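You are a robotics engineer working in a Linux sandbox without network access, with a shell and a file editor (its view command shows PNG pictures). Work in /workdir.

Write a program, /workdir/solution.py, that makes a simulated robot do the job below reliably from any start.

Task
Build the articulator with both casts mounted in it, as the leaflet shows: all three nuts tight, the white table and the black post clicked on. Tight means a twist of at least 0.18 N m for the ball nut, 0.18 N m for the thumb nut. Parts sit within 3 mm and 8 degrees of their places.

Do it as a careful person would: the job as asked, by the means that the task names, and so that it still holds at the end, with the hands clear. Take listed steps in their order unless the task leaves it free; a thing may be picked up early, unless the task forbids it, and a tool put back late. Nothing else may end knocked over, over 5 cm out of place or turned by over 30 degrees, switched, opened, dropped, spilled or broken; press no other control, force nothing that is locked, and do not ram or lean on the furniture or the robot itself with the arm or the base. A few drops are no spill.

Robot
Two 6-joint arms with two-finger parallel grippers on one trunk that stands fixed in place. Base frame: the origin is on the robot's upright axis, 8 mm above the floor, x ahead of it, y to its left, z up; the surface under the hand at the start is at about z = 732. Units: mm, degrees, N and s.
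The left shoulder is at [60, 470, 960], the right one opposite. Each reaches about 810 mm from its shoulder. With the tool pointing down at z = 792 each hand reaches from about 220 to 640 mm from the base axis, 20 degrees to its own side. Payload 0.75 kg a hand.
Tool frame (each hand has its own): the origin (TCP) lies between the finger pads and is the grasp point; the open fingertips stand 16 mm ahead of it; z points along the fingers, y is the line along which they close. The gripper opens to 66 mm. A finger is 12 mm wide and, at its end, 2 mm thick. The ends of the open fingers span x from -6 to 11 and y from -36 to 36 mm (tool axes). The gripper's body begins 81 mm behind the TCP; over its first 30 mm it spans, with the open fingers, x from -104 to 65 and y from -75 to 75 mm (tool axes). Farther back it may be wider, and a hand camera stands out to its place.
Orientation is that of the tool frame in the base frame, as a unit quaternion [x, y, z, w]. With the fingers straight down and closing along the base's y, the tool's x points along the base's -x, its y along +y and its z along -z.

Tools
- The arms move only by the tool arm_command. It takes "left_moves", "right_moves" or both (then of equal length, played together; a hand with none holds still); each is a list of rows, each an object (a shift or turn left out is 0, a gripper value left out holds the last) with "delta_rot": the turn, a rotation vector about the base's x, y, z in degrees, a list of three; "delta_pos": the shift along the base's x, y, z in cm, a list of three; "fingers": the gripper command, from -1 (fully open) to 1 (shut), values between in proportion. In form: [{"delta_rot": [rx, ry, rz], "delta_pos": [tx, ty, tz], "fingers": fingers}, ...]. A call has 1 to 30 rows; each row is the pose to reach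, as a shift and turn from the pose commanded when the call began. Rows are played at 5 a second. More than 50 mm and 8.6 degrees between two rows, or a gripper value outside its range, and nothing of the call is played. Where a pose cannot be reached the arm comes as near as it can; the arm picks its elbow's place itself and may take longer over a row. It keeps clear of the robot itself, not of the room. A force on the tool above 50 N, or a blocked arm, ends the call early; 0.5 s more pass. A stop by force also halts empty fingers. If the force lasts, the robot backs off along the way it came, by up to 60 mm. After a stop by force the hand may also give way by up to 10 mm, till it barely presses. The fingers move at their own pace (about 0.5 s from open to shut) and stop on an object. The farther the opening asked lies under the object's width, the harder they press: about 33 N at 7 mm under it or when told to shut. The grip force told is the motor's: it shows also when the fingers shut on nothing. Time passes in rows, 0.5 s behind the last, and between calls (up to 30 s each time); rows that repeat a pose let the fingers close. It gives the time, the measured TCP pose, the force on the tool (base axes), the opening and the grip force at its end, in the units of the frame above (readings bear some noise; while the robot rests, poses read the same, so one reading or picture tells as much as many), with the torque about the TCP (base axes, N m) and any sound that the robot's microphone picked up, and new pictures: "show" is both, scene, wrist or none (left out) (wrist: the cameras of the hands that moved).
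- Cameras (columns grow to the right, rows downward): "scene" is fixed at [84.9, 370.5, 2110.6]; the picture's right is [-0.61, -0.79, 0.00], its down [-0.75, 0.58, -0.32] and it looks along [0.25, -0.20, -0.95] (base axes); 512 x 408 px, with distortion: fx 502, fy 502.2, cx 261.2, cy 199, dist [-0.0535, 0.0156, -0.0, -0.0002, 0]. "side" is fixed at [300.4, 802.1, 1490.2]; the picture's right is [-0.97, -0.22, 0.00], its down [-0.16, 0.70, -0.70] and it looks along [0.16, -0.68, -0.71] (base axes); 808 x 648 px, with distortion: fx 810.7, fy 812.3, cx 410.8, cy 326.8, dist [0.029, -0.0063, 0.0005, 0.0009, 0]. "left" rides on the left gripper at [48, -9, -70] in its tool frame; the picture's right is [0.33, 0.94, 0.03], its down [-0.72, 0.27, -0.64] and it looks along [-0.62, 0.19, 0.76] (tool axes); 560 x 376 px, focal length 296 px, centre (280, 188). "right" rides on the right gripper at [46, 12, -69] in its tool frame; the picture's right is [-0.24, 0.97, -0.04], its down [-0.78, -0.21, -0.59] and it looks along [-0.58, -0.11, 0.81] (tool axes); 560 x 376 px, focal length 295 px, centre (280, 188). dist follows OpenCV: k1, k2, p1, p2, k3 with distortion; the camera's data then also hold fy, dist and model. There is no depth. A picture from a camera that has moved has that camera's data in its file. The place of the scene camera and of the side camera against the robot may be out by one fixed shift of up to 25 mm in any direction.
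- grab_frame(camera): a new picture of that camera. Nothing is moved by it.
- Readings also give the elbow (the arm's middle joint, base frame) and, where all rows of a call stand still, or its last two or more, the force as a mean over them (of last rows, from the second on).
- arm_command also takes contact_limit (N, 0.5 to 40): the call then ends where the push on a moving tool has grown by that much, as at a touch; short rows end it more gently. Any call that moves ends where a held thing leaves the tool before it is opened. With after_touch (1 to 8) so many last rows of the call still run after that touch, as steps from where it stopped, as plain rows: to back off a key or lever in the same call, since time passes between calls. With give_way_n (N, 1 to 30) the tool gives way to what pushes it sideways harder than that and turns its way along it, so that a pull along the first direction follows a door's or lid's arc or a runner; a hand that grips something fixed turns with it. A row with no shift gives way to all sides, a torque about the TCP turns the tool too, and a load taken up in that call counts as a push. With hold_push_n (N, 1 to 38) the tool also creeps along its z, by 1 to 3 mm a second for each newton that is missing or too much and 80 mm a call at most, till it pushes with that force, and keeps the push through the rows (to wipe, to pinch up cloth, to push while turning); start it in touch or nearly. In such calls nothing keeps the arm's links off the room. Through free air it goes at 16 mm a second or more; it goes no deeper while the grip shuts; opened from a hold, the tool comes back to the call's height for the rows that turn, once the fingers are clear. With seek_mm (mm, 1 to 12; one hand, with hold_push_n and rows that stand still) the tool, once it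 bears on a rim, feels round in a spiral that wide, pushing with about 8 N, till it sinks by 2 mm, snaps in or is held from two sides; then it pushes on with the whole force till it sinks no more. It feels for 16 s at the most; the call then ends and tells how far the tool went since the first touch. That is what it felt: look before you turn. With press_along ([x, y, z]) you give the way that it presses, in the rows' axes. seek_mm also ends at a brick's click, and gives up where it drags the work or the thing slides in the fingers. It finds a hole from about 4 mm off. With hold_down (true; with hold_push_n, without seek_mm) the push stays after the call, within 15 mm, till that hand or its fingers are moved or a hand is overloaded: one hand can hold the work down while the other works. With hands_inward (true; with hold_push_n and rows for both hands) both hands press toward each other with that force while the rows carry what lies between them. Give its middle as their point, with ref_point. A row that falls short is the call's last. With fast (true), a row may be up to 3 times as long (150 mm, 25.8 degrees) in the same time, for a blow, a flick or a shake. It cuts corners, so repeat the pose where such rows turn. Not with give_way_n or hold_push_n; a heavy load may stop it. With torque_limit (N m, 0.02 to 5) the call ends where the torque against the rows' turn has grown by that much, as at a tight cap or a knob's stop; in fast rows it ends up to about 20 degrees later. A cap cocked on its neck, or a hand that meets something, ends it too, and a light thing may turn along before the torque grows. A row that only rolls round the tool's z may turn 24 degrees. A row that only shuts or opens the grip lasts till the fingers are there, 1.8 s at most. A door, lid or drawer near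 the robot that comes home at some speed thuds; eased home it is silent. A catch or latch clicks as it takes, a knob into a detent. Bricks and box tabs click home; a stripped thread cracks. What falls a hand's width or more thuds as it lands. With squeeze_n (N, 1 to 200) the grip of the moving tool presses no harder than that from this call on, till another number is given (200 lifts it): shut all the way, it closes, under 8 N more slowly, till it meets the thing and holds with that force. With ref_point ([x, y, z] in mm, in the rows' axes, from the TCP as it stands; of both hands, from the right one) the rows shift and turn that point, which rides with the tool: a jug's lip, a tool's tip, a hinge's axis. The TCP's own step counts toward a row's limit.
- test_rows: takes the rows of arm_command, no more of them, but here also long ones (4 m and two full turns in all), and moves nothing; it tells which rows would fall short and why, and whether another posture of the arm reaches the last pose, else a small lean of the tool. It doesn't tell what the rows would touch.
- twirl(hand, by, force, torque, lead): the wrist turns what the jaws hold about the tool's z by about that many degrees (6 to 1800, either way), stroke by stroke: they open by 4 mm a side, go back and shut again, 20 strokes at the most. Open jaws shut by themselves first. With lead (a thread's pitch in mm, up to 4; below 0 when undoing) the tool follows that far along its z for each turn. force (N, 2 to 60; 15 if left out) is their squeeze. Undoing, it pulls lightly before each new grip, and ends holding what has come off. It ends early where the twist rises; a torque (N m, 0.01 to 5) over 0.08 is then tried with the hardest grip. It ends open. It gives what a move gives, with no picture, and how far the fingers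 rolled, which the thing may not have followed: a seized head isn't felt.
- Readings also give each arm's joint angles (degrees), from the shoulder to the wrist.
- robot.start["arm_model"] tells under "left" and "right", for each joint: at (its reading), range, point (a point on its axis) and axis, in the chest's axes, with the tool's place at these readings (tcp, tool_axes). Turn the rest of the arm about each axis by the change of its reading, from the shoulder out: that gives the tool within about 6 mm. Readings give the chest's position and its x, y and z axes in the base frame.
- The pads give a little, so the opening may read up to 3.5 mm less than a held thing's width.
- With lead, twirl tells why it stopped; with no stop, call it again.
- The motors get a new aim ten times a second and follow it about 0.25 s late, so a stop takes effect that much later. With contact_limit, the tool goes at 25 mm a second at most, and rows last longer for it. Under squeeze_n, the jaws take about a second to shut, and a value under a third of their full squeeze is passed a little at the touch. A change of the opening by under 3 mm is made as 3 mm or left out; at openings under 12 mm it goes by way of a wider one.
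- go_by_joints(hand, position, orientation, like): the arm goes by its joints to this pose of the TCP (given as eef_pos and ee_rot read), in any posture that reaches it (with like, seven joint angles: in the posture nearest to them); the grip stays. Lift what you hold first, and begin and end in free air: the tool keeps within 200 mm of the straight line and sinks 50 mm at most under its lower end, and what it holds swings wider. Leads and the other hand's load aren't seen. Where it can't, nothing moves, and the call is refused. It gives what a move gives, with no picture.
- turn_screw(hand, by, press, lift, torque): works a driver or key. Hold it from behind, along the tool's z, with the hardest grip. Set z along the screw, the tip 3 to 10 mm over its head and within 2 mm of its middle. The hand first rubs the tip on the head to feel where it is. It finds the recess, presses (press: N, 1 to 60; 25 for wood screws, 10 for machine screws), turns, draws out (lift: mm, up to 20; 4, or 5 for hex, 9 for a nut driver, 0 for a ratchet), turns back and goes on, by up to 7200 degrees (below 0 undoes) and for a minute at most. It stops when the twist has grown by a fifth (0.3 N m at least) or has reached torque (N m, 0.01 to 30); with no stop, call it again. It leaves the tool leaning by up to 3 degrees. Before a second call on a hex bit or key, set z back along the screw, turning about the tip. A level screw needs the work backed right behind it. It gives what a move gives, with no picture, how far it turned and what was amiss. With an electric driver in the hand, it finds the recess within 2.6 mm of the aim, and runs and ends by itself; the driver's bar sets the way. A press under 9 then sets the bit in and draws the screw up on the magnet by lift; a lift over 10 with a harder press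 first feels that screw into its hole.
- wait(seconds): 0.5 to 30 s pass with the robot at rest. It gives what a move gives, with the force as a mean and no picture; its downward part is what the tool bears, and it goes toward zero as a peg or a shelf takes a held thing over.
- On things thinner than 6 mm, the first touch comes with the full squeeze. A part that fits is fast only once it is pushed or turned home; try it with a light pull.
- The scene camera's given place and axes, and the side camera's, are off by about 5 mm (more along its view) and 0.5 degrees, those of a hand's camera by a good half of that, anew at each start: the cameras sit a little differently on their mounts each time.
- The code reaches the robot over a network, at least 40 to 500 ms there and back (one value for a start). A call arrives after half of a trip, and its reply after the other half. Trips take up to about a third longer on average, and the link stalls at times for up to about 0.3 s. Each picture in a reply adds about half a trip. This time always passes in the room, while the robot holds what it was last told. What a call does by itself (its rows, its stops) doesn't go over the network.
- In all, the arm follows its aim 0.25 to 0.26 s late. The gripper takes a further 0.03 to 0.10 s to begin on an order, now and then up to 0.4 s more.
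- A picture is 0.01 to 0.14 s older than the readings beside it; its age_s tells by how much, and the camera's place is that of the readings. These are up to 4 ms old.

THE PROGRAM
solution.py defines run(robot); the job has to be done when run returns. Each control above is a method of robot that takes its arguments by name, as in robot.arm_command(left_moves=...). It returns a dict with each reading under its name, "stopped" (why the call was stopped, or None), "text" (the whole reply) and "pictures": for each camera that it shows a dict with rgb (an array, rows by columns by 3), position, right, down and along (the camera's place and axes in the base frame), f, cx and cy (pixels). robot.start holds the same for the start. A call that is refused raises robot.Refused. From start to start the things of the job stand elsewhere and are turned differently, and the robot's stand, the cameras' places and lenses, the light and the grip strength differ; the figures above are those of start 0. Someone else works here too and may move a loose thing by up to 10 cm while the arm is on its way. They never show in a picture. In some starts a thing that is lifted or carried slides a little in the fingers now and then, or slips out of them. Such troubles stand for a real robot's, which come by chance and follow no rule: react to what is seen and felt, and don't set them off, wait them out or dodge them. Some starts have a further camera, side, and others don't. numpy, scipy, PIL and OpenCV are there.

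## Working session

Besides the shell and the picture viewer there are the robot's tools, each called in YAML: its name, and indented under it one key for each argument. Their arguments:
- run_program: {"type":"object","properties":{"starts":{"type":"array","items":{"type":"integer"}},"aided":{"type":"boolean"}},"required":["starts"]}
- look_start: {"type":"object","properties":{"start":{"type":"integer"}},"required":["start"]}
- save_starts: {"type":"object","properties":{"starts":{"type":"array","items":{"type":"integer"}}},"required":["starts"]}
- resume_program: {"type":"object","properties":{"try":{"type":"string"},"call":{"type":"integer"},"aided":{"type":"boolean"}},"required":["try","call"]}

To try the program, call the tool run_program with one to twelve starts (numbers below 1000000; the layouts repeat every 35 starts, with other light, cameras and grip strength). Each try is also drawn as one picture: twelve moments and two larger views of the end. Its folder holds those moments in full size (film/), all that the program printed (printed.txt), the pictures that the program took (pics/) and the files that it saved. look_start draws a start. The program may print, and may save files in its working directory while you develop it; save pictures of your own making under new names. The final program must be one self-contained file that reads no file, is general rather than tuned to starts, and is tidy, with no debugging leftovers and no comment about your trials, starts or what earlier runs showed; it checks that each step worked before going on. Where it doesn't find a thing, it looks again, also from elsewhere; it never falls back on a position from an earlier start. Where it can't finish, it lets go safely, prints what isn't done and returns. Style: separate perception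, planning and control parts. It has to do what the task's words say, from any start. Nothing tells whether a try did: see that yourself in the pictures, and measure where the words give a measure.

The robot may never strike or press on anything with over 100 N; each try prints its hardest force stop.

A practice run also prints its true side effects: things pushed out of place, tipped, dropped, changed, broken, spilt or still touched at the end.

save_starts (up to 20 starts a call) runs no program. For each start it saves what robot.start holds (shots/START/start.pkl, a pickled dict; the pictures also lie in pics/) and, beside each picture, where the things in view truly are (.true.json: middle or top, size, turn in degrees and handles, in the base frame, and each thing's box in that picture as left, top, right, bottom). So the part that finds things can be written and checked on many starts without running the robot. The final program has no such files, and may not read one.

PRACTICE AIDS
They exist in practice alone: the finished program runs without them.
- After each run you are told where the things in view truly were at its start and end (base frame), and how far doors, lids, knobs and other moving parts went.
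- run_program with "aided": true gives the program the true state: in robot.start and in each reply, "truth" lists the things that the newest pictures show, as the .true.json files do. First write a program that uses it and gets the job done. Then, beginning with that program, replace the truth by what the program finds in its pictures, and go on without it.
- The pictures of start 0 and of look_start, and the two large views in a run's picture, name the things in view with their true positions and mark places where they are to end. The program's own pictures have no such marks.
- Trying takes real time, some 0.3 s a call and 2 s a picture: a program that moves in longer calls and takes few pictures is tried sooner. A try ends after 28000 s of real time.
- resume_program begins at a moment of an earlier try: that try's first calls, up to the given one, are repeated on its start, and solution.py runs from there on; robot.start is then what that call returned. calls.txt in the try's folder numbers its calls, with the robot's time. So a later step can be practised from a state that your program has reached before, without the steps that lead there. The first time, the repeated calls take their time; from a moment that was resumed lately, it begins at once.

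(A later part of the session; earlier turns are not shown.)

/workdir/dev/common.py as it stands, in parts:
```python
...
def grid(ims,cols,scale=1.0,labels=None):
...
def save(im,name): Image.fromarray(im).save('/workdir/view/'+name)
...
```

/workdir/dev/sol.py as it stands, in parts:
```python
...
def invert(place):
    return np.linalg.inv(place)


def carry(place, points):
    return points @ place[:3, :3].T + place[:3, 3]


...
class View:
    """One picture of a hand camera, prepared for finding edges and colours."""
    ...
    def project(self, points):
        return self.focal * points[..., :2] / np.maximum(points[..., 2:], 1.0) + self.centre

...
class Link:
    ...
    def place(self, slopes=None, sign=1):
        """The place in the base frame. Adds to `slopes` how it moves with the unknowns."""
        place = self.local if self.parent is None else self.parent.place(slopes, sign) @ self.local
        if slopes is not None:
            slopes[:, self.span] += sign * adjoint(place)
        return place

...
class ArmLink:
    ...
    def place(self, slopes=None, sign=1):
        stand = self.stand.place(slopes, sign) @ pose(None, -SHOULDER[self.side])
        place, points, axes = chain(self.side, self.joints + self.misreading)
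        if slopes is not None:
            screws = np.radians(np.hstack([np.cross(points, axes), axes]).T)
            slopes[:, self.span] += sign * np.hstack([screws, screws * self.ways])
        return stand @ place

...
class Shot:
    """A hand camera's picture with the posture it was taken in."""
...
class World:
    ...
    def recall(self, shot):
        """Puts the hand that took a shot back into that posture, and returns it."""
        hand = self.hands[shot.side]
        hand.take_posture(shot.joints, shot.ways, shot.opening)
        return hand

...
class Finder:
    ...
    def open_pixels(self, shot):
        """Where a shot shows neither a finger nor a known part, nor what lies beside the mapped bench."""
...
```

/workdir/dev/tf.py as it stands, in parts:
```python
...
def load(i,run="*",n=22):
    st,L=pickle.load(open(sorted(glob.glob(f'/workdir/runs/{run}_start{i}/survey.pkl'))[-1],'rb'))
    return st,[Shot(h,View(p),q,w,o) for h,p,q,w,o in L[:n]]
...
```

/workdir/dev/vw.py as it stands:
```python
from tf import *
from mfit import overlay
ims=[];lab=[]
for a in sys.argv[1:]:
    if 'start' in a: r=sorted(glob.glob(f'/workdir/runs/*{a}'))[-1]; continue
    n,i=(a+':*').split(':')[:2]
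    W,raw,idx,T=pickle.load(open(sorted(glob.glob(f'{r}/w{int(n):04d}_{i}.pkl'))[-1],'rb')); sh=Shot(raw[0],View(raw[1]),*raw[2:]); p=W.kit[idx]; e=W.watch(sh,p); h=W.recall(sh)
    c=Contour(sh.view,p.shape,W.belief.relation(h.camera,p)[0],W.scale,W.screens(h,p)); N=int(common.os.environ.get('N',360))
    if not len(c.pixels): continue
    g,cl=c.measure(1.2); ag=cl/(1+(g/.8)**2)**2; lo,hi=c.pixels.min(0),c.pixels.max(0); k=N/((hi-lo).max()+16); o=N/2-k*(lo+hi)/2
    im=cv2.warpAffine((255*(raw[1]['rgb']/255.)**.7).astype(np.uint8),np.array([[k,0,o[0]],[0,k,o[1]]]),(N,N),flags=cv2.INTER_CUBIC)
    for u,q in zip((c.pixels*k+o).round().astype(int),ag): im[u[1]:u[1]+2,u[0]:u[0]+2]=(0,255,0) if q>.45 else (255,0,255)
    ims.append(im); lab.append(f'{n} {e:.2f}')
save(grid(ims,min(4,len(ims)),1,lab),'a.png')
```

```bash
cd /workdir && cat src/2_shapes.py | sed -n 60,186p; sed -n 1,75p src/7_plan.py
```

```text
def red_plate_shape(radius=26.0, height=8.9, screw=(2.7, 27.1), peg=(17.8, 2.1, 14.4)):
    pieces = [drum(radius, FOOT, height, count=40, crease=0.4), drum(screw[0], height, screw[1], count=12, outline=0.6)]
    for y in (-peg[0], peg[0]):
        pieces += [drum(peg[1], height, peg[2], 0, y, 10, outline=2.0), Mark(ring(peg[1], height, 0, y, 10))]
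    return [*pieces, KEY_SOCKET]


def teeth_shape(arch, gum, crown, widths):
    teeth = [[ring(width, z, x, y, 8) for width, z in zip(widths, (gum, crown))] for x, y, _ in mirrored(arch, 0)]
    return [Solid(*tooth, *neighbour, outline=0.15) for tooth, neighbour in zip(teeth, teeth[1:])]


def yellow_cast_shape(edge=((29.7, 23.8), (32.8, 17.4), (30.5, 1.19), (21.5, -14.4), (6.7, -23.6)), foot=24.3,
                      body=(11.5, 22.9), arch=((24.2, 16.4), (21.9, 2.3), (13.8, -9.2), (4.4, -16.0)), top=35.8,
                      widths=(7.2, 3.3)):
    return [Solid(ring(foot, FOOT), mirrored(edge, body[0], 0.95), outline=0.4), KEY_SOCKET,
            Solid(mirrored(edge, body[0]), mirrored(edge, body[1]), crease=0.1),
            *teeth_shape(arch, body[1], top, widths)]


def blue_cast_shape(edge=((30.1, 23.3), (32.7, 17.2), (30.3, 1.11), (21.1, -14.5), (6.5, -23.4)), head=(24.0, 36.2),
                    body=(12.5, 24.7), inset=0.97, key=(8.7, 4.9, 5.7),
                    arch=((25.4, 17.0), (22.0, 1.8), (14.5, -10.3), (5.1, -16.1)), widths=(5.6, 2.3)):
    return [Solid(ring(*head, count=32), mirrored(edge, body[1], inset)), key_shape(head[1], key),
            Mark(ring(*head, count=32), 0.3), Mark(mirrored(edge, body[1], inset), 0.5),
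            Solid(mirrored(edge, body[0]), mirrored(edge, body[1]), outline=0.5),
            *teeth_shape(arch, body[0], FOOT, widths)]


def wax_shape(edge=((28.0, 23.6), (32.1, 18.3), (29.8, 1.9), (21.0, -13.3), (6.5, -22.4)), height=8.5, inset=0.93):
    return [Solid(mirrored(edge, 0.5), mirrored(edge, height), crease=0.1), Mark(mirrored(edge, height, inset), 0.1)]


def upper_arm_shape(bar=(66.5, 12.5, 12.9, 8.6), hinge=(53.1, 54.1, 8.7, 14.5), stem=(13.5, -66.3, 9.5, 8.9),
                    peg_y=17.4, hole=3.3, socket=6.0, pin_y=-54.1, stud=(1.9, 20.8)):
    pieces = [slab(bar[0], hinge[1] - bar[1], hinge[1] + bar[1], FOOT, bar[2], bar[3], crease=0.2),
              slab(stem[0], stem[1], hinge[1], FOOT, stem[2], stem[3], crease=0.2),
              drum(stud[0], bar[2], stud[1], 0, hinge[1], 10, outline=0.4)]
    pieces += [Mark(ring(hinge[2], hinge[3], side * hinge[0], hinge[1])) for side in (-1, 1)]
    pieces += [Mark(ring(socket, 0, side * hinge[0], hinge[1]), 1.0, -UP) for side in (-1, 1)]
    return pieces + [mark for y in (-peg_y, 0, peg_y, pin_y) for mark in bore_marks(hole, stem[2], 0.7, 0, y)]


def table_shape(radius=14.4, rim=11.6, face=14.0, height=12.4):
    return [*puck(radius, FOOT, rim, face, height, outline=0.5, shown=(0.3, 0.6)), Mark(ring(3.2, 0), 2.0, -UP)]


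def thumb_nut_shape(radius=12.2, collar=4.0, rim=13.9, face=12.0, height=14.3, bore=3.1):
    return [*puck(radius, collar, rim, face, height), drum(7.0, 0, collar, outline=0.5), *bore_marks(bore, height, 2.0)]


def post_shape(radius=6.4, shoulder=26.6, tip=4.2, height=29.6):
    return [Solid(ring(radius, 0), ring(radius, shoulder), ring(tip, height)), Mark(ring(3.0, 0), 0.5, -UP)]


def pin_shape(tip=(0.9, 5.5), shaft=2.8, radius=7.1, neck=93.9, rim=107.9, face=6.4, height=109.2):
    return [Solid(ring(tip[0], 0, count=12), ring(shaft, tip[1], count=12), outline=3.0),
            drum(shaft, tip[1], neck, count=12, outline=0.3),
            *puck(radius, neck, rim, face, height, outline=0.5, shown=(0.5, 1.0))]


def block(half_x, half_y, bottom, top, x=0.0, y=0.0, **looks):
    return Solid(*[oblong(half_x, -half_y, half_y, z) + (x, y, 0) for z in (bottom, top)], **looks)


def stand_shape(plate=(40.4, 96.6, 8.4), holder=(19.3, -71.6, 10.6, 10.7, 42.9),
                pegs=((19.3, -13.2, 2.0, 14.5), (19.6, 33.1, 2.8, 23.5), (19.4, 73.7, 2.8, 23.5))):
    return [block(plate[0], plate[1], 0, plate[2], crease=0.1),
            block(holder[2], holder[3], plate[2], holder[4], *holder[:2], outline=0.6, crease=0.2),
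            *[drum(radius, plate[2], top, x, y, 8, outline=0.3) for x, y, radius, top in pegs]]


def finger_shape(side):
    """The finger on one side of y, with the tip of its pad at y = 0."""
    flip = np.array([1.0, side, 1.0])
    end = flip * [(x, y, 17.0) for x in (-1.8, 8.2) for y in (0.1, 1.7)]
    waist = flip * [(-13.2, 3.2, -16), (11.8, 3.2, -16), (-9.0, 16.0, -16), (14.9, 16.0, -16)]
    heel = flip * [(-23.6, 6, -45), (-15, 31, -45), (20, 6, -45), (20, 31, -45), *product((-26, 12), (8, 25), (-80,))]
    knuckle = flip * [(x, y, z) for x, z, _ in ring(12.7, 0, 12.1, -46.8, 12) for y in (6.6, 29.0)]
    return [Solid(end, waist), Solid(waist, heel, outline=0), Solid(knuckle, outline=0)]


FINGERS = {side: Shape(finger_shape(side)) for side in (-1, 1)}
FINGERTIP = np.array([3.2, 0.0, 17.0])
FULL_OPENING = 66.0


class Kind:
    """What the parts of one sort have in common.

    It looks the same after a turn of `period` about z, or after any turn if that is 0. `tints` are its
    colours. While it is upright, it may be known better by those of its `top`, or of a `patch` there."""

    def __init__(self, name, pieces, period, tints, top=None, patch=None):
        self.name, self.shape, self.period = name, Shape(pieces), period
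        self.any_look = self.shape, tints.split()
        self.upright_look = Shape([patch]) if patch else self.shape, (top or tints).split()

    def look(self, place):
        """The shape and the tints by which the part stands out at a place."""
        return self.upright_look if upright(place) else self.any_look


def twins(kind):
    """The turns about its z that leave a part as it is."""
    return np.array([pose(rot_z(yaw)) for yaw in range(0, 360, kind.period or 15)])


PALE = "white steel floor"
FRAME = Kind("frame", frame_shape(), 360, "navy")
COLUMN = Kind("column", column_shape(), 0, PALE, "hole", drum(3.4, 64.0, 64.6))
CROSS_BAR = Kind("cross bar", cross_bar_shape(), 180, PALE, "steel white")
BALL_NUT = Kind("ball nut", ball_nut_shape(), 0, "gold yellow")
BLACK_PLATE = Kind("black plate", black_plate_shape(), 180, "black")
TABLE = Kind("white table", table_shape(), 0, PALE)
YELLOW_CAST = Kind("yellow cast", yellow_cast_shape(), 360, PALE + " gold yellow", "gold yellow")
WAX = Kind("wax bite", wax_shape(), 360, "pink")
BLUE_CAST = Kind("blue cast", blue_cast_shape(), 360, PALE + " sky")
RED_PLATE = Kind("red plate", red_plate_shape(), 180, "red")
ARM = Kind("upper arm", upper_arm_shape(), 360, "navy sky")
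HINGE_CAPS = np.array([[-53.1, 54.1, 14.5], [53.1, 54.1, 14.5]])  # bright spots on top of the upper arm
THUMB_NUT = Kind("thumb nut", thumb_nut_shape(), 0, "black")
POST = Kind("black post", post_shape(), 0, "black")
PIN = Kind("incisal pin", pin_shape(), 0, PALE, "steel white", drum(6.5, 107.8, 108.4))
STAND = Kind("pin stand", stand_shape(), 360, "teal")


# ======================================================================================
# Planning
# ======================================================================================

@dataclass
class Step:
    """A line of the leaflet: a part goes to its seat, which it meets `entry` mm before it is down."""

    kind: Kind
    seat: tuple  # in the frame's axes
    entry: float
    fastening: str = ""
    guide: Kind = FRAME  # the part that it has to be lined up with


STEPS = (Step(COLUMN, (-53.4, 54.4, 15.3), 85.0),
         Step(COLUMN, (53.4, 54.4, 15.3), 85.0),
         Step(CROSS_BAR, (0.0, 54.4, 80.3), 19.0),
         Step(BALL_NUT, (-53.4, 54.4, 90.8), 8.0, "screw"),
         Step(BALL_NUT, (53.4, 54.4, 90.8), 8.0, "screw"),
         Step(BLACK_PLATE, (0.0, 0.0, 14.5), 6.0),
         Step(TABLE, (0.0, -54.6, 14.5), 7.0, "click"),
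         Step(YELLOW_CAST, (0.0, 0.0, 24.5), 6.0),
         Step(WAX, (0.0, 0.0, 56.8), 5.0),
         Step(BLUE_CAST, (0.0, 0.0, 63.8), 5.0),
         Step(RED_PLATE, (0.0, 0.0, 99.4), 7.0, guide=BLUE_CAST),
         Step(ARM, (0.0, 0.0, 109.2), 20.0, guide=RED_PLATE),
         Step(THUMB_NUT, (0.0, 0.0, 119.0), 9.0, "screw", ARM),
         Step(POST, (0.0, 54.4, 122.0), 9.0, "click", ARM),
         Step(PIN, (0.0, -54.4, 28.3), 94.5, guide=ARM))


@dataclass
class Hold:
    """How an upright part is taken."""

    lines: list  # along which the fingers can close, the best first: the width, x, y and the tool's yaw
    tips: float  # how far up its sides the fingertips are
    top: float  # where the sides end
    tilts: tuple = (0,)
    squeeze: float = 200.0
    lift: float = 30.0  # straight up, to get it clear
    pace: float = 0.6  # the share of an empty hand's pace at which it is carried
    offset: float = 0.0  # it is best taken this far toward the camera's side, so that both its ends show
    shallows: tuple = (1,)  # with a 0 here, a tilted finger may reach past its underside where there is room


def all_round(width):
    return [(width, 0, 0, yaw) for yaw in range(0, 180, 15)]


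def arch_lines(width):
    return [(width, 0, 0.5, 0), (width + 11.5, 11.5, 0.5, -32), (width + 11.5, -11.5, 0.5, 32)]


SLANTS = (0, -5, 5, -10, 10, -14, 14, -18, 18, -24, 24, -30, 30, -36, 36)
HOLDS = {FRAME: Hold([(59.8, 0, 0, yaw) for yaw in (90, 70, 110)] + [(41.8, 0, -33, 90)], 3.0, 13.3, pace=0.27),
         COLUMN: Hold(all_round(19.4), 45.0, 65.0),
         CROSS_BAR: Hold([(21.4, x, 0, 0) for x in (0, -19, 19, -30, 30)],
                         1.2, 9.6, SLANTS, offset=19.0, shallows=(0, 1)),
         BALL_NUT: Hold(all_round(25.0), 2.0, 9.3, (0, -13, 13)),
         BLACK_PLATE: Hold(all_round(52.0), 2.0, 9.6),
         TABLE: Hold(all_round(29.0), 3.0, 12.5, (0, -13, 13)),
         YELLOW_CAST: Hold(arch_lines(47.8), 12.0, 22.3, SLANTS[:9]),
         WAX: Hold(arch_lines(46.0), 1.0, 8.6, SLANTS[:7], squeeze=12.0),
         BLUE_CAST: Hold(arch_lines(47.4), 14.0, 25.0, SLANTS[:9]),
         RED_PLATE: Hold(all_round(52.0), 2.0, 9.2),
         ARM: Hold([(27.0, 0, y, 90) for y in (22, 5, -12)] + [(25.4, x, 54.4, 0) for x in (-27, 27)],
                   1.5, 9.6, SLANTS[:9]),
         THUMB_NUT: Hold(all_round(25.0), 5.0, 14.4, (0, -13, 13)),
         POST: Hold(all_round(13.2), 14.0, 26.6),
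         PIN: Hold(all_round(14.0), 98.0, 109.0, lift=55.0)}
LEANS = (0, -8, 8, -15, 15, -22, 22, -30, 30, 38, 45, 49)
```

```bash
cd /workdir && for d in runs/04[0-3]_start*; do [ -f $d/log.txt ] || continue; N=$(grep "DUMP == red plate" $d/log.txt | head -1 | awk '{print $1}'); [ -z "$N" ] && continue; M=$(grep "DUMP == upper arm" $d/log.txt | head -1 | awk '{print $1}'); echo "== $d"; ./lg ${d#runs/0} $N ${M:-$((N+45))} "settle\|frame 0\|burden\|insert\|hover\|DUMP\|let_go\|wiggle" | grep "blue cast\|lower\|inframe" | cut -c1-140 | sed 's/ F(.*tip/ tip/; s/bel (.*) y.*| d ([^)]*)//' | head -5; done
```

```text
== runs/040_start131
 474 look blue cast 0.23  y-13 t0 inframe (0.3 1.2 63.2) loc (-0.2 0.5 63.1)
 490 lower True (1.3 1 -0.7) lean -15 tilt 0 tip(382.5 32.5 851)
 493 look red plate 0.44  y-12 t0 inframe (0.1 2.2 99.7) loc (-0.4 1.5 99)
== runs/040_start132
 478 look blue cast 0.19  y142 t0 inframe (-0.6 -1 63.6) loc (-0.2 -1 62.8)
 496 look blue cast 0.17  y142 t0 inframe (-0.6 -1 63.6) loc (-0.4 -0.8 63)
 507 lower True (0.4 0.1 0.2) lean 8 tilt 0 tip(439.2 -121.5 832.8)
 510 look red plate 0.38  y-38 t0 inframe (-0.6 -1 99.7) loc (-0.5 -1.1 99.2)
== runs/040_start136
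 457 look blue cast 0.21  y14 t0 inframe (-0.5 0.4 63.6) loc (-0.1 0 63.4)
 476 lower True (0.3 -1.3 0.2) lean -1 tilt 0 tip(320 30.3 840.5)
 479 look red plate 0.37  y14 t0 inframe (-0.7 -0.6 99.8) loc (-0.4 -0.3 99.3)
== runs/040_start139
 446 look blue cast 0.21  y1 t0 inframe (0.1 1.2 63.9) loc (0.2 0.7 63.4)
 458 lower True (0.2 -0.4 0) lean 0 tilt 0 tip(380.1 48.3 850.6)
 461 look red plate 0.43  y-1 t0 inframe (1 0.1 100.2) loc (0.5 0.6 98.9)
== runs/041_start126
 534 look blue cast 0.19  y179 t0 inframe (-1 0.2 63.5) loc (-0.6 -0.2 63.1)
 546 lower True (0.1 0.2 -0.2) lean -8 tilt 0 tip(391.2 -120.2 834.8)
 549 look red plate 0.43  y179 t0 inframe (-1 -0.9 101) loc (0.1 -0.1 99.2)
== runs/041_start135
 452 look blue cast 0.20  y105 t0 inframe (0.5 0.2 62.4) loc (0.5 -0.3 63.1)
 466 lower True (-1.1 0.5 -0.1) lean 29 tilt 0 tip(319.1 -10.4 847.3)
 469 look red plate 0.26  y104 t0 inframe (1.8 0.9 98.8) loc (1.3 0.2 99.9)
== runs/041_start137
 431 look blue cast 0.23  y14 t0 inframe (-0.2 1.3 63.9) loc (0.1 0.8 63.4)
 442 lower True (0.6 0.3 0) lean -0 tilt 0 tip(340.4 -17.4 838.3)
 445 look red plate 0.37  y-165 t0 inframe (0.8 1 100) loc (0.9 1.5 99.2)
== runs/041_start138
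 499 look blue cast 0.21  y102 t0 inframe (0.2 -0.8 63.8) loc (-0.2 -0.3 63.9)
 516 lower True (0.2 0.3 -0.1) lean -0 tilt -0 tip(397.4 -71.4 849)
 519 look red plate 0.35  y-76 t0 inframe (0.2 -0.8 100.8) loc (-0.1 -0.4 99.1)
== runs/041_start143
 478 look blue cast 0.19  y43 t0 inframe (0.7 0.2 63.1) loc (0 0.2 63.4)
 489 lower True (1.7 1.1 1.3) lean 48 tilt 0 tip(404 -36.1 855.8)
 492 look red plate 0.20  y45 t0 inframe (2.7 -0.4 99.5) loc (0.6 0.3 100.3)
== runs/041_start151
 414 look blue cast 0.20  y43 t0 inframe (0 -0.4 63.3) loc (-0.2 -0.2 63.6)
 432 lower True (0.2 1.3 0.2) lean -9 tilt 1 tip(331.2 19.1 838.4)
 435 look red plate 0.35  y44 t0 inframe (1.4 -0.4 100.7) loc (0.9 0.4 99.3)
== runs/041_start155
 463 look blue cast 0.20  y1 t0 inframe (0 1.1 63.7) loc (-0.1 0.8 63.4)
 479 lower True (1 -2.3 1) lean 37 tilt -0 tip(362.3 39.1 849.1)
 482 look red plate 0.25  y-180 t0 inframe (1 -0.9 101.1) loc (0.6 -0.5 99.8)
== runs/041_start157
 566 look blue cast 0.25  y16 t0 inframe (-0.5 0.3 64.3) loc (-0.1 0.4 63.2)
 581 lower True (-0.1 -1.4 -0.2) lean -1 tilt -0 tip(298.5 -40.4 837.9)
 584 look red plate 0.40  y15 t0 inframe (-0.7 -0.7 101.4) loc (-1.4 -0.5 99.3)
== runs/043_start142
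 402 look blue cast 0.23  y89 t0 inframe (-1.1 0.2 63.5) loc (-0.6 0.1 63.1)
 418 lower True (0.6 -0.2 0.2) lean 0 tilt 1 tip(413.9 -44.5 837.2)
 421 look red plate 0.30  y-91 t0 inframe (-1.1 -0.8 100) loc (-1.4 -0.3 99.4)
== runs/043_start145
 511 look blue cast 0.24  y-17 t0 inframe (-1.5 -0.2 63.9) loc (-0.3 0 63)
 530 lower False (3.5 6.3 16.4) lean -9 tilt -1 tip(332.8 25.4 861.1)
 541 lower False (1.1 2.3 11.4) lean -12 tilt -1 tip(330.8 21.2 855.8)
 546 lower True (1.3 2 3) lean -12 tilt -1 tip(332.8 20.8 847.3)
 549 look red plate 0.22  y98 t12 inframe (3.4 4.2 104.7) loc (1.5 4 101.8)
== runs/043_start146
 440 look blue cast 0.27  y1 t0 inframe (-0.1 1.1 63.8) loc (-0.1 0.7 63.1)
 455 lower True (0.5 0.7 0.1) lean -23 tilt 1 tip(350.5 81.5 836)
 458 look red plate 0.36  y-1 t0 inframe (-0.1 2.1 99.8) loc (0 1.7 99.3)
== runs/043_start147
 433 look blue cast 0.21  y91 t0 inframe (-0.9 1.1 64.4) loc (-0.7 -0.2 63.4)
 448 lower True (0.2 0.2 -0.2) lean -0 tilt -0 tip(318.6 -111.5 841.7)
 451 look red plate 0.40  y91 t0 inframe (0.1 1.1 100.6) loc (-0.3 0 99.2)
== runs/043_start148
 450 look blue cast 0.19  y151 t0 inframe (-0.5 -1 63) loc (-0.1 -0.7 63.3)
 460 lower True (0.4 0.9 -0.1) lean 7 tilt 0 tip(397 -100.7 848.4)
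 463 look red plate 0.37  y152 t0 inframe (0 -1.9 99.4) loc (0.4 -1 98.9)
== runs/043_start149
 438 look blue cast 0.22  y-152 t0 inframe (1.4 0.8 63.6) loc (0.5 0.1 63.2)
 451 lower True (0.1 0.8 0.4) lean -29 tilt 1 tip(367.5 -178.4 842.8)
 454 look red plate 0.42  y28 t0 inframe (0.9 -0.1 99.6) loc (0.6 -0.5 99.4)
```

```bash
cd /workdir/dev && rm -f ../view/a.png && OPENBLAS_NUM_THREADS=1 python vw.py 043_start145 512 513 517 549:11 2>&1 | tail -3; sed -n 1,60p ../src/2_shapes.py | grep -n "black_plate_shape" -A8; cat ../src/5_world.py | sed -n 95,249p
```

```text
    W,raw,idx,T=pickle.load(open(sorted(glob.glob(f'{r}/w{int(n):04d}_{i}.pkl'))[-1],'rb')); sh=Shot(raw[0],View(raw[1]),*raw[2:]); p=W.kit[idx]; e=W.watch(sh,p); h=W.recall(sh)
                                 ~~~~~~~~~~~~~~~~~~~~~~~~~~~~~~~~~~~~~~~~~~~~~~~^^^^
IndexError: list index out of range
57:def black_plate_shape(radius=25.9, rim=9.0, face=25.4, height=9.7, key=(8.6, 4.7, 5.7), hole_x=18.2, hole=3.1):
58-    return [*puck(radius, FOOT, rim, face, height, 40), key_shape(height, key),
59-            *bore_marks(hole, height, 3.0, -hole_x), *bore_marks(hole, height, 3.0, hole_x)]
60-
KIT = (FRAME, RED_PLATE, YELLOW_CAST, WAX, ARM, STAND, PIN, BLACK_PLATE, BLUE_CAST, CROSS_BAR, BALL_NUT, BALL_NUT,
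       TABLE, THUMB_NUT, POST, COLUMN, COLUMN)  # the most striking first


class World:
    """What is known of the bench, the parts and the hands."""

    def __init__(self, start):
        self.belief = Belief()
        self.random = np.random.default_rng(0)
        self.hands = {side: Hand(self.belief, side, start) for side in SHOULDER}
        self.bench = Link(self.belief, None, shift(z=738.0), spread((0, 0, 9.0), 0))
        self.kit = [Part(self.belief, kind) for kind in KIT]

    @property
    def parts(self):
        """The parts whose place is known."""
        return [part for part in self.kit if part.known]

    def part(self, kind):
        return next(part for part in self.kit if part.kind is kind)

    def riders(self, base):
        return [part for part in self.kit if part.parent is base]

    def load(self, side):
        """The part that a hand holds, if any."""
        return next(iter(self.riders(self.hands[side].tool)), None)

    @property
    def scale(self):
        return self.belief.scale

    @property
    def bench_height(self):
        return self.bench.local[2, 3]

    def sized(self, place):
        return place @ np.diag([self.scale] * 3 + [1.0])

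    def recall(self, shot):
        """Puts the hand that took a shot back into that posture, and returns it."""
        hand = self.hands[shot.side]
        hand.take_posture(shot.joints, shot.ways, shot.opening)
        return hand

    def absorb(self, camera, link, fit, centre, radius, blur=0.0009):
        """Corrects the belief by a fit, allowing for edges that show a little off their true place."""
        place, slopes = self.belief.appearance(camera, link)
        if not isinstance(link, Part):
            slopes[:, 0] = 0
        ray = centre - invert(place)[:3, 3]
        blur = blur * np.linalg.norm(ray)
        floor = blur ** 2 * block_diag(np.eye(3) + np.outer(ray, ray) / radius ** 2, (1.5 / radius) ** 2 * np.eye(3))
        about = adjoint(pose(None, centre))
        damping = np.linalg.inv(np.eye(6) + fit.information @ about @ floor @ about.T)
        self.belief.correct(slopes, damping @ fit.information, damping @ fit.pull)

    def see_fingers(self, shot):
        """Finds the camera's seat on the hand from the fingers in its picture."""
        hand = self.recall(shot)
        both = Shape([Solid(solid.corners + (0, side * shot.opening / 2, 0), outline=solid.outline)
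                      for side, shape in FINGERS.items() for solid in shape.solids])
        place, slopes = self.belief.relation(hand.camera, hand.tool)
        fit = fit_shape(shot.view, both, place, self.belief.doubt(slopes), 1.0, [], self.random)
        if fit and fit.quality > 0.55:
            self.absorb(hand.camera, hand.tool, fit, np.zeros(3), shot.opening / 2)

    def screens(self, hand, part):
        back = invert(hand.camera.place())
        middle = carry(back @ part.place(), part.shape.centre)
        screens = hand.finger_screens()
        for other in self.parts:
            place = back @ self.sized(other.place())
            aside = np.linalg.norm(np.cross(carry(place, other.shape.centre), unit(middle)))
            if other is not part and aside < other.shape.radius + part.shape.radius:
                screens.append((other.shape, place, -0.3))
        return screens

    def match(self, shot, part, slack=spread(0.3, 0.3)):
        """Fits a part to a shot near its believed place, without changing the belief."""
        hand = self.recall(shot)
        place, slopes = self.belief.appearance(hand.camera, part)
        middle = carry(place, part.shape.centre)
        if middle[2] < 30 or not shot.view.contains(shot.view.project(middle), -part.shape.radius * 250 / middle[2]):
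            return None
        covariance = self.belief.doubt(slopes) + np.diag(slack ** 2)
        return fit_shape(shot.view, part.shape, place, covariance, self.scale, self.screens(hand, part), self.random)

    def likeness(self, shot, part, place):
        """How much more of a part's colours there is inside its outline than around it."""
        hand, view, (patch, tints) = self.hands[shot.side], shot.view, part.kind.look(part.place())
        inside = view.silhouette(patch, self.sized(place))
        around = cv2.dilate(inside, np.ones((9, 9))) - cv2.dilate(inside, np.ones((3, 3)))
        screens = [screen[:2] for screen in self.screens(hand, part) if screen[0] is not STAND.shape]
        tint, shares = view.tint(tints, hand.bench_colour), []
        for mask, behind in ((inside, carry(self.sized(place), patch.corners)), (around, None)):
            shown = (mask > 0) & (sum(view.silhouette(*screen, behind) for screen in screens) == 0)
            shares.append(tint[shown].sum() / max(shown.sum(), 0.3 * mask.sum(), 1))
        return shares[0] - shares[1]

    def see(self, shot, part, least_share=0.3, least_likeness=None):
        """Corrects the belief by what a shot shows of a part.

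        Returns the evidence that the part is there: negative if it is missing, 0 if it cannot show."""
        fit = self.match(shot, part)
        if fit is None or fit.share < least_share:
            return 0.0
        mirrors_bench = part.kind in (COLUMN, PIN) and not upright(part.place())
        evidence = fit.quality - (0.24 if mirrors_bench else 0.36)
        if least_likeness is not None and (part.kind is not PIN or mirrors_bench):
            likeness = self.likeness(shot, part, fit.place) - least_likeness / (1 + mirrors_bench)
            evidence = min(evidence, likeness) if min(evidence, likeness) < 0 else evidence + 0.3 * likeness
        if evidence > 0:
            radius = self.scale * np.ptp(part.shape.corners[:, 0]) / 2
            self.absorb(self.hands[shot.side].camera, part, fit, self.scale * part.shape.centre, radius,
                        0.004 if part.kind is STAND else 0.0009)
        return fit.share * evidence

    def prominence(self, shot, part):
        hand = self.recall(shot)
        place = invert(hand.camera.place()) @ part.place()
        return Contour(shot.view, part.shape, place, self.scale, self.screens(hand, part)).weights.sum()

    def leeway(self, part):
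        """How far a part may have moved unnoticed, along and about the axes of a place in it."""
        centre = self.scale * part.shape.centre
        if part.parent is self.bench:
            return spread((5.0, 5.0, 0), (0, 0, 6.0)), pose(part.local[:3, :3].T, centre)
        if isinstance(part.parent, Part):
            return spread(2.5, 4.0), pose(None, centre)
        return spread((2.5, 0.3, 2.5), (3.0, 6.0, 2.0)), invert(part.local) @ pose(None, FINGERTIP)

    def watch(self, shot, part):
        """Like see, for a part with all that is on it.

        It follows a part that was pushed a little, or that slid or swung in the fingers."""
        members = sorted([part, *self.riders(part)], key=lambda member: -self.prominence(shot, member))[:7]
        demands = {part: (0.3, 0.1) if part.parent is self.bench and part.kind is not FRAME else (0.1, None)}
        may_swing = part.parent is self.recall(shot).tool and part.shape.radius > 25
        swings = (15, -15, 30, -30, 45, -45, 60, -60) if may_swing else ()
        caution = 0.45 if isinstance(part.parent, Part) else 0.16
        before, best, pads = self.belief.snapshot(), None, pose(None, FINGERTIP - 4 * UP)
        for share, swing in [(0.0, 0), (0.3, 0), (1.0, 0)] + [(1.0, swing) for swing in swings]:
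            if swing and best[0] > 0.17:
                break
            part.local = pads @ pose(rot_y(swing)) @ invert(pads) @ part.local
            deviations, about = self.leeway(part)
            self.belief.loosen(part, share * deviations, about)
            evidence = sum(self.see(shot, member, *demands.get(member, ())) for member in members)
            if not best or evidence > (1 + caution * share) * max(best[0], 0) + (0.05 if swing else 0.015):
                best = evidence, self.belief.snapshot()
            self.belief.restore(before)
        self.belief.restore(best[1])
        return best[0]
```

View /workdir/view/a.png

```text
The path /workdir/view/a.png does not exist. Please provide a valid path.
```

```bash
cd /workdir/dev && rm -f ../view/a.png && OPENBLAS_NUM_THREADS=1 python vw.py 043_start145 512 513 517 549:1 2>&1 | tail -3; cat ../src/3_fit.py | sed -n 1,198p
```

```text
# ======================================================================================
# Perception
# ======================================================================================

# Colours as lightness, redness and yellowness relative to the bench's, each with its spread.
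TINTS = {"bench": ((-0.05, 0.0, 0.0), (0.25, 0.035, 0.035)), "shade": ((-0.55, 0.0, 0.0), (0.2, 0.04, 0.04)),
         "floor": ((-0.1, 0.2, 0.06), (0.35, 0.05, 0.07)), "teal": ((-0.55, -0.55, -0.36), (0.4, 0.17, 0.12)),
         "navy": ((-0.64, -0.11, -0.4), (0.25, 0.09, 0.12)), "sky": ((-0.1, -0.1, -0.2), (0.25, 0.08, 0.07)),
         "black": ((-1.15, 0.09, -0.03), (0.28, 0.06, 0.055)), "steel": ((0.0, 0.1, -0.045), (0.3, 0.045, 0.035)),
         "white": ((0.42, 0.11, 0.0), (0.22, 0.05, 0.05)), "gold": ((-0.4, 0.33, 0.9), (0.5, 0.14, 0.35)),
         "yellow": ((-0.02, 0.24, 0.48), (0.25, 0.08, 0.16)), "red": ((-0.6, 1.15, 0.57), (0.27, 0.28, 0.28)),
         "pink": ((-0.05, 0.73, 0.2), (0.2, 0.14, 0.14))}


def colour_of(rgb):
    red, green, blue = np.moveaxis(np.log(rgb + 10), -1, 0)
    return np.stack([(red + green + blue) / 3, red - green, (red + green) / 2 - blue], axis=-1)


def disc(radius):
    return cv2.getStructuringElement(cv2.MORPH_ELLIPSE, (2 * radius + 1,) * 2)


def fill(mask, pixels):
    """Marks the convex hull of some pixels."""
    cv2.fillConvexPoly(mask, cv2.convexHull(np.int32(8 * pixels)), 1, shift=3)


def contrast_map(layer, outlines, half, rim):
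    """For each pixel of a layer, by how much more it holds inside a figure centred there than in a rim around it."""
    inside = np.zeros((2 * half + 1,) * 2, np.float32)
    for outline in outlines:
        fill(inside, outline + half)
    around = cv2.dilate(inside, disc(rim)) - inside
    return cv2.filter2D(layer, -1, inside / inside.sum() - around / around.sum(), borderType=cv2.BORDER_CONSTANT)


class View:
    """One picture of a hand camera, prepared for finding edges and colours."""

    def __init__(self, picture):
        self.image = cv2.GaussianBlur(np.asarray(picture["rgb"], np.float32), (0, 0), 0.6)
        self.focal = picture["f"]
        self.centre = np.array([picture["cx"], picture["cy"]]) - 0.5
        self.size = np.array(self.image.shape[1::-1])
        tones = np.log(cv2.GaussianBlur(self.image, (0, 0), 0.7) + 25)
        across, down = (cv2.Sobel(tones, -1, *order, scale=0.125) for order in ((1, 0), (0, 1)))
        xx, xy, yy = (cv2.transform(term, np.ones((1, 3))) for term in (across * across, across * down, down * down))
        self.grain = cv2.merge([xx - yy, 2 * xy]) / (xx + yy + 0.05 ** 2)[..., None]
        self.soft_grain = cv2.GaussianBlur(self.grain, (0, 0), 1.6)
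        self.tints = None

    def tint(self, names, bench_colour):
        """How likely each pixel has one of these tints. A hole is a small spot darker than its rim."""
        if self.tints is None:
            colours = colour_of(self.image) - bench_colour
            odds = [(1 + cv2.transform((colours - np.float32(mean)) ** 2, 1 / np.square([width])) / 6) ** -5
                    for mean, width in TINTS.values()]
            self.tints = dict(zip(TINTS, np.uint8(255 * np.array(odds) / (sum(odds) + 0.003))))
            rims = cv2.morphologyEx(colours[..., 0], cv2.MORPH_CLOSE, np.ones((21, 21)))
            self.tints["hole"] = np.uint8(255 * np.clip(1.6 * (rims - colours[..., 0]) - 0.3, 0, 1))
        return sum(self.tints[name] / np.float32(255) for name in names)

    def silhouette(self, shape, place, behind=None):
        """The pixels of a shape's solids, or of those alone that hide one of the points `behind`."""
        mask, back = np.zeros(self.image.shape[:2], np.uint8), invert(place)
        for solid in shape.solids:
            corners = carry(place, solid.corners)
            in_front = behind is None or solid.hides(carry(back, behind), back[:3, 3], 0.0).any()
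            if in_front and corners[:, 2].max() > 10:
                fill(mask, self.project(corners))
        return mask

    def project(self, points):
        return self.focal * points[..., :2] / np.maximum(points[..., 2:], 1.0) + self.centre

    def contains(self, pixels, margin=3):
        return np.all((pixels > margin) & (pixels < self.size - 1 - margin), axis=-1)

    @staticmethod
    def read(layer, pixels):
        return cv2.remap(layer, pixels.astype(np.float32), None, cv2.INTER_LINEAR, borderMode=cv2.BORDER_REPLICATE)


def hidden(points, screens):
    """Which points (camera axes) lie behind one of the screens, each a shape, its place and a margin."""
    result = np.zeros(len(points), bool)
    for shape, place, margin in screens:
        back = invert(place)
        local = carry(back, points)
        for solid in shape.solids:
            result |= solid.hides(local, back[:3, 3], margin)
    return result


class Contour:
    """The edge samples of a shape that show in a view, and how they move when the shape does."""

    def __init__(self, view, shape, place, scale, screens=()):
        sized = place @ np.diag([scale, scale, scale, 1.0])
        weights = shape.weights_from(invert(place)[:3, 3] / scale)
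        index = np.flatnonzero(weights)
        index = index[~hidden(carry(sized, shape.surface[index]), [(shape, sized, -0.05)])]
        points = carry(sized, shape.points[index])
        worth = weights[index] * np.linalg.norm(shape.steps[index], axis=1)
        shown = (points[:, 2] > 20) & view.contains(view.project(points))
        shown[shown] = ~hidden(points[shown], screens)
        self.share = worth[shown].sum() / max(worth.sum(), 1e-9)
        self.view, self.index, self.kinds = view, index[shown], weights[index[shown]]
        self.points, self.steps = scale * shape.points[self.index], scale * shape.steps[self.index]
        self.move_to(place)

    def move_to(self, place):
        seen = carry(place, self.points)
        self.pixels = self.view.project(seen)
        lens = np.zeros((len(seen), 2, 3))
        lens[:, 0, 0] = lens[:, 1, 1] = 1
        lens[:, :, 2] = -seen[:, :2] / seen[:, 2:]
        by_shift = (self.view.focal / seen[:, 2])[:, None, None] * lens @ place[:3, :3]
        self.motion = np.concatenate([by_shift, np.cross(self.points[:, None], by_shift)], axis=2)
        steps = np.einsum("nij,nj->ni", by_shift, self.steps)
        self.weights = self.kinds * np.linalg.norm(steps, axis=1)
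        self.tangents = unit(steps)
        self.normals = self.tangents[:, ::-1] * (1, -1)

    def search(self, covariance, random):
        """The likely twist that lays the contour best on the picture's edges, and its score."""
        pick = np.searchsorted(np.cumsum(self.weights), (np.arange(110) + 0.5) / 110 * self.weights.sum())
        x, y = self.normals[pick].T
        wanted = (np.column_stack([x * x - y * y, 2 * x * y]).ravel() / len(pick)).astype(np.float32)
        root = np.linalg.cholesky(covariance + 1e-10 * np.eye(6))
        ways, reach, axes = np.linalg.svd(self.motion[pick].reshape(-1, 6) @ root, full_matrices=False)
        ways, reach = (ways * reach).T, reach / np.sqrt(len(pick))
        count = int(np.clip(3 * np.prod(np.maximum(1, 1.6 * reach)), 30, 5000))
        tries = random.uniform(-2.7, 2.7, (count, 6)) * np.minimum(1, reach)
        tries[0] = 0
        soft, sharp = self.view.soft_grain, self.view.grain
        for layer, keep, step in ((soft, 12, 1.2), (sharp, 5, 0.6), (sharp, 1, 0.0)):
            pixels = self.pixels[pick] + (tries @ ways).reshape(len(tries), -1, 2)
            scores = self.view.read(layer, pixels).reshape(len(tries), -1) @ wanted - 0.004 * np.sum(tries ** 2, axis=1)
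            best = tries[np.argsort(-scores)[:keep]]
            jitter = random.normal(size=(40, len(best), 6)) * np.minimum(step / (reach + 1e-9), reach)
            tries = np.vstack([best, *(best + jitter)])
        return root @ axes.T @ best[0], scores.max()

    def measure(self, window):
        """The distance from each sample to the nearest clear edge across it, and how clear that edge is."""
        offsets = np.arange(-5.0, 5.01, 0.5)
        line = self.pixels[:, None] + offsets[:, None] * self.normals[:, None]
        colours = sum(self.view.read(self.view.image, line + k * self.tangents[:, None]) for k in (-1, 0, 1)) / 3
        slopes = np.linalg.norm(colours[:, 3:] - colours[:, :-3], axis=2) / 1.5
        middle, offsets = slopes[:, 1:-1], offsets[1:-4] + 0.75
        contrast = middle / (colours.mean(axis=(1, 2))[:, None] + 25)
        peaks = (middle >= slopes[:, :-2]) & (middle > slopes[:, 2:])
        rows = np.arange(len(line))
        best = np.argmax(peaks * contrast / (contrast + 0.1) * np.exp(-0.5 * (offsets / window) ** 2), axis=1)
        before, top, after = slopes[rows, best], slopes[rows, best + 1], slopes[rows, best + 2]
        gaps = offsets[best] + 0.25 * np.clip((after - before) / np.maximum(2 * top - before - after, 1e-6), -1, 1)
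        contrast = contrast[rows, best] * peaks[rows, best]
        return gaps, contrast ** 2 / (contrast ** 2 + 0.04 ** 2)


@dataclass
class Fit:
    """A shape's place in a camera's axes, as one picture shows it."""

    place: np.ndarray
    information: np.ndarray
    pull: np.ndarray
    quality: float
    share: float


def fit_shape(view, shape, place, covariance, scale, screens, random):
    """Lays a shape's edges on the picture's, starting from a place that is known to within `covariance`."""
    contour = Contour(view, shape, place, scale, screens)
    if contour.weights.sum() < 15:
        return None
    twist = contour.search(covariance, random)[0]
    found = place @ from_twist(twist)
    if np.abs(contour.motion @ twist).max() > 3:
        contour = Contour(view, shape, found, scale, screens)
        if contour.weights.sum() < 15:
            return None
    prior = np.linalg.inv(covariance + 1e-10 * np.eye(6))
    for window in (2.0, 1.4, 1.0, 0.8):
        contour.move_to(found)
        gaps, clear = contour.measure(window + 0.4)
        agree = clear / (1 + (gaps / window) ** 2) ** 2
        slopes = np.einsum("ni,nij->nj", contour.normals, contour.motion)
        weighted = slopes.T * contour.weights * agree * 0.5
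        information, pull = weighted @ slopes, weighted @ gaps
        twist = to_twist(invert(place) @ found)
        found = found @ from_twist(np.linalg.solve(information + prior, pull - prior @ twist))
    quality = np.average(agree, weights=contour.weights)
    return Fit(found, information, pull + information @ twist, quality, contour.share)
```

View /workdir/view/a.png

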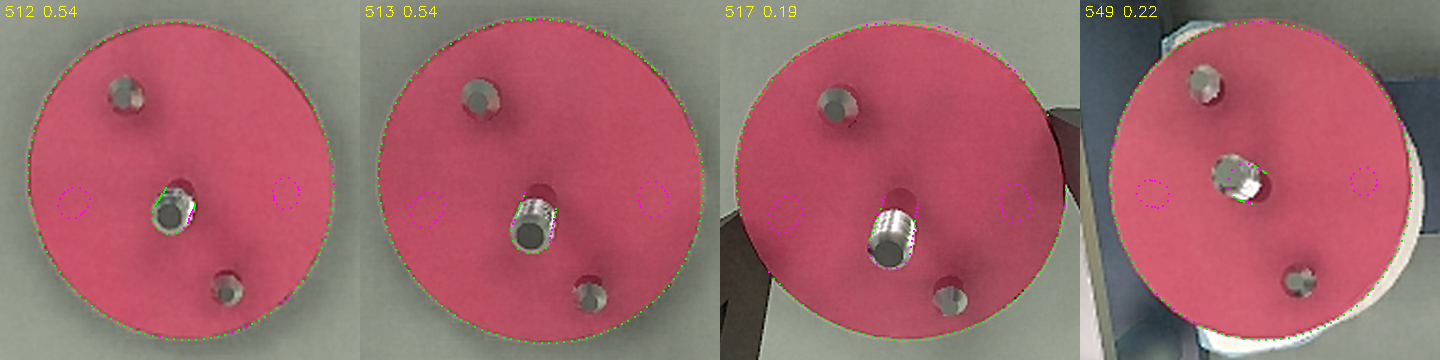

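```bash
cd /workdir/dev && cat tf.py | head -40; cat ts2.py | head -30; ls ../runs/043_start150/f*.pkl | head; cat > fv.py <<'E'
# view the shots of find pickles:  fv.py 043_start150 242 ...
from tf import *
ims=[];lab=[]
for a in sys.argv[1:]:
    if 'start' in a: r=sorted(glob.glob(f'/workdir/runs/*{a}'))[-1]; continue
    F,p,raw,area,T=pickle.load(open(f'{r}/f{int(a):04d}.pkl','rb'))
    for x in raw[:3]:
        sh=Shot(x[0],View(x[1]),*x[2:]); im=x[1]['rgb'].copy(); m=F.open_pixels(sh); im[cv2.Canny(np.uint8(m*255),50,100)>0]=(255,0,255)
        if np.ndim(area)==1:
            u=sh.view.project(carry(invert(F.world.recall(sh).camera.place())@F.world.bench.place(),area)); cv2.circle(im,tuple(int(v) for v in u),22,(0,255,255),1)
        ims.append(im); lab.append(a)
save(grid(ims,3,1,lab),'a.png')
E
rm -f ../view/a.png; OPENBLAS_NUM_THREADS=1 python fv.py 043_start150 242 043_start144 372
```

```text
from sol import *
import common,glob,pickle,time,sys
from common import grid,save
np.set_printoptions(precision=1,suppress=True,linewidth=250)
KIND={'articulator frame':FRAME,'upper arm':ARM,'cross bar':CROSS_BAR,'black mounting plate':BLACK_PLATE,'red mounting plate':RED_PLATE,'wax bite':WAX,'yellow mounted cast':YELLOW_CAST,'blue mounted cast':BLUE_CAST,'pin table':TABLE,'thumb nut':THUMB_NUT,'ball nut':BALL_NUT,'column':COLUMN,'prop post':POST,'incisal pin':PIN}
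import copyreg,sol
def kind_of(n): return next(k for k in KIT if k.name==n)
def shape_of(n): return kind_of(n).shape
sol.kind_of=kind_of; sol.shape_of=shape_of; kind_of.__module__=shape_of.__module__='sol'
copyreg.pickle(Kind,lambda k:(kind_of,(k.name,))); copyreg.pickle(Shape,lambda s:(shape_of,(next(k.name for k in KIT if k.shape is s),)))
STARTS=[2,3,5,7,9,12,19,20,21,25,28,31]
def load(i,run="*",n=22):
    st,L=pickle.load(open(sorted(glob.glob(f'/workdir/runs/{run}_start{i}/survey.pkl'))[-1],'rb'))
    return st,[Shot(h,View(p),q,w,o) for h,p,q,w,o in L[:n]]
def errors(W,T):
    o=[]; A=np.array([carry(W.sized(p.place()),p.shape.centre) for p in W.parts if p.kind is not STAND]); B=np.array([min((t['centre'] for t in T),key=lambda t:np.linalg.norm(t-c)) for c in A]); g=np.linalg.norm(A-B-np.median(A-B,0),axis=1)<8; A,B=A[g],B[g]; R=Rotation.align_vectors(B-B.mean(0),A-A.mean(0))[0].as_matrix(); G=pose(R,B.mean(0)-R@A.mean(0)); o.append(str((A-B).mean(0)))
    for p in W.kit:
        if not p.parent: o.append(f'MISSING {p.kind.name}'); continue
        if p.kind is STAND: continue
        P=G@p.place(); c=carry(W.sized(P),p.shape.centre); t=min((t for t in T if KIND[t['name']] is p.kind),key=lambda t:np.linalg.norm(t['centre']-c))
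        d=c-t['centre']; dy=wrap(heading(P[:3,2])-t['yaw']) if p.kind is POST else wrap(heading(P[:3,0])-t['yaw'],p.kind.period) if p.kind.period else 0
        tl=angle_between(P[:3,2],UP)-t.get('tilt',0)
        if np.linalg.norm(d)>2.5 or abs(dy)>4 or abs(tl)>4: o.append(f'{p.kind.name} {d} {dy:.0f} {tl:.0f}')
    return o
def det(i):
    st,shots=load(i); W=World(st); F=Finder(W)
    for s in shots: W.see_fingers(s)
    F.learn_bench_colour(shots); F.find_kit(shots); return W,F,shots
if __name__=='__main__':
  for i in [int(a) for a in sys.argv[1:]] or STARTS:
    t=time.time(); W,F,shots=det(i); print(i,round(time.time()-t),round(W.scale,3),errors(W,common.truth(i%35)),np.array([getattr(p,'ev',0) for p in W.kit]),flush=True)
def crops(W,shots,c,parts=(),r=45,k=2):
    o=[]
    for s in shots:
        h=W.recall(s); p=carry(invert(h.camera.place()),np.array(c,float)); u=s.view.project(p)
        if p[2]<30 or not s.view.contains(u) or hidden(p[None],h.finger_screens())[0]: continue
        im=cv2.resize(cv2.getRectSubPix(s.view.image.astype(np.uint8),(2*r,2*r),tuple(u)),None,fx=k,fy=k,interpolation=cv2.INTER_CUBIC)
        for q in parts:
            if q.parent:
                for v in ((Contour(s.view,q.shape,W.belief.relation(h.camera,q)[0],W.scale).pixels-u+r)*k).astype(int):
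from dv import *
ims=[];lab=[]
for n,P,p,spot,far,near,T in samples():
    if n in sys.argv[1:]:
        W=P.world
        for r in far:
            s=mk(r); h=W.recall(s); im=(255*(r[1]['rgb']/255.)**.8).astype(np.uint8); u=s.view.project(carry(invert(h.camera.place()),np.array(T['centre'])))
            im[finder(P).open_pixels(s)==0]//=np.uint8((1,2,2)); cv2.circle(im,tuple(int(v) for v in u),25,(255,0,255),1); ims.append(im); lab.append(n)
        ims.append(cv2.resize(mapim(W,P.bench),(560,376))); lab.append('')
save(grid(ims,4,.62,lab),'a.png')
../runs/043_start150/f0027.pkl
../runs/043_start150/f0238.pkl
../runs/043_start150/f0242.pkl
../runs/043_start150/f0265.pkl
../runs/043_start150/f0271.pkl
../runs/043_start150/f0274.pkl
../runs/043_start150/f0278.pkl
../runs/043_start150/f0301.pkl
../runs/043_start150/f0307.pkl
../runs/043_start150/f0310.pkl
```

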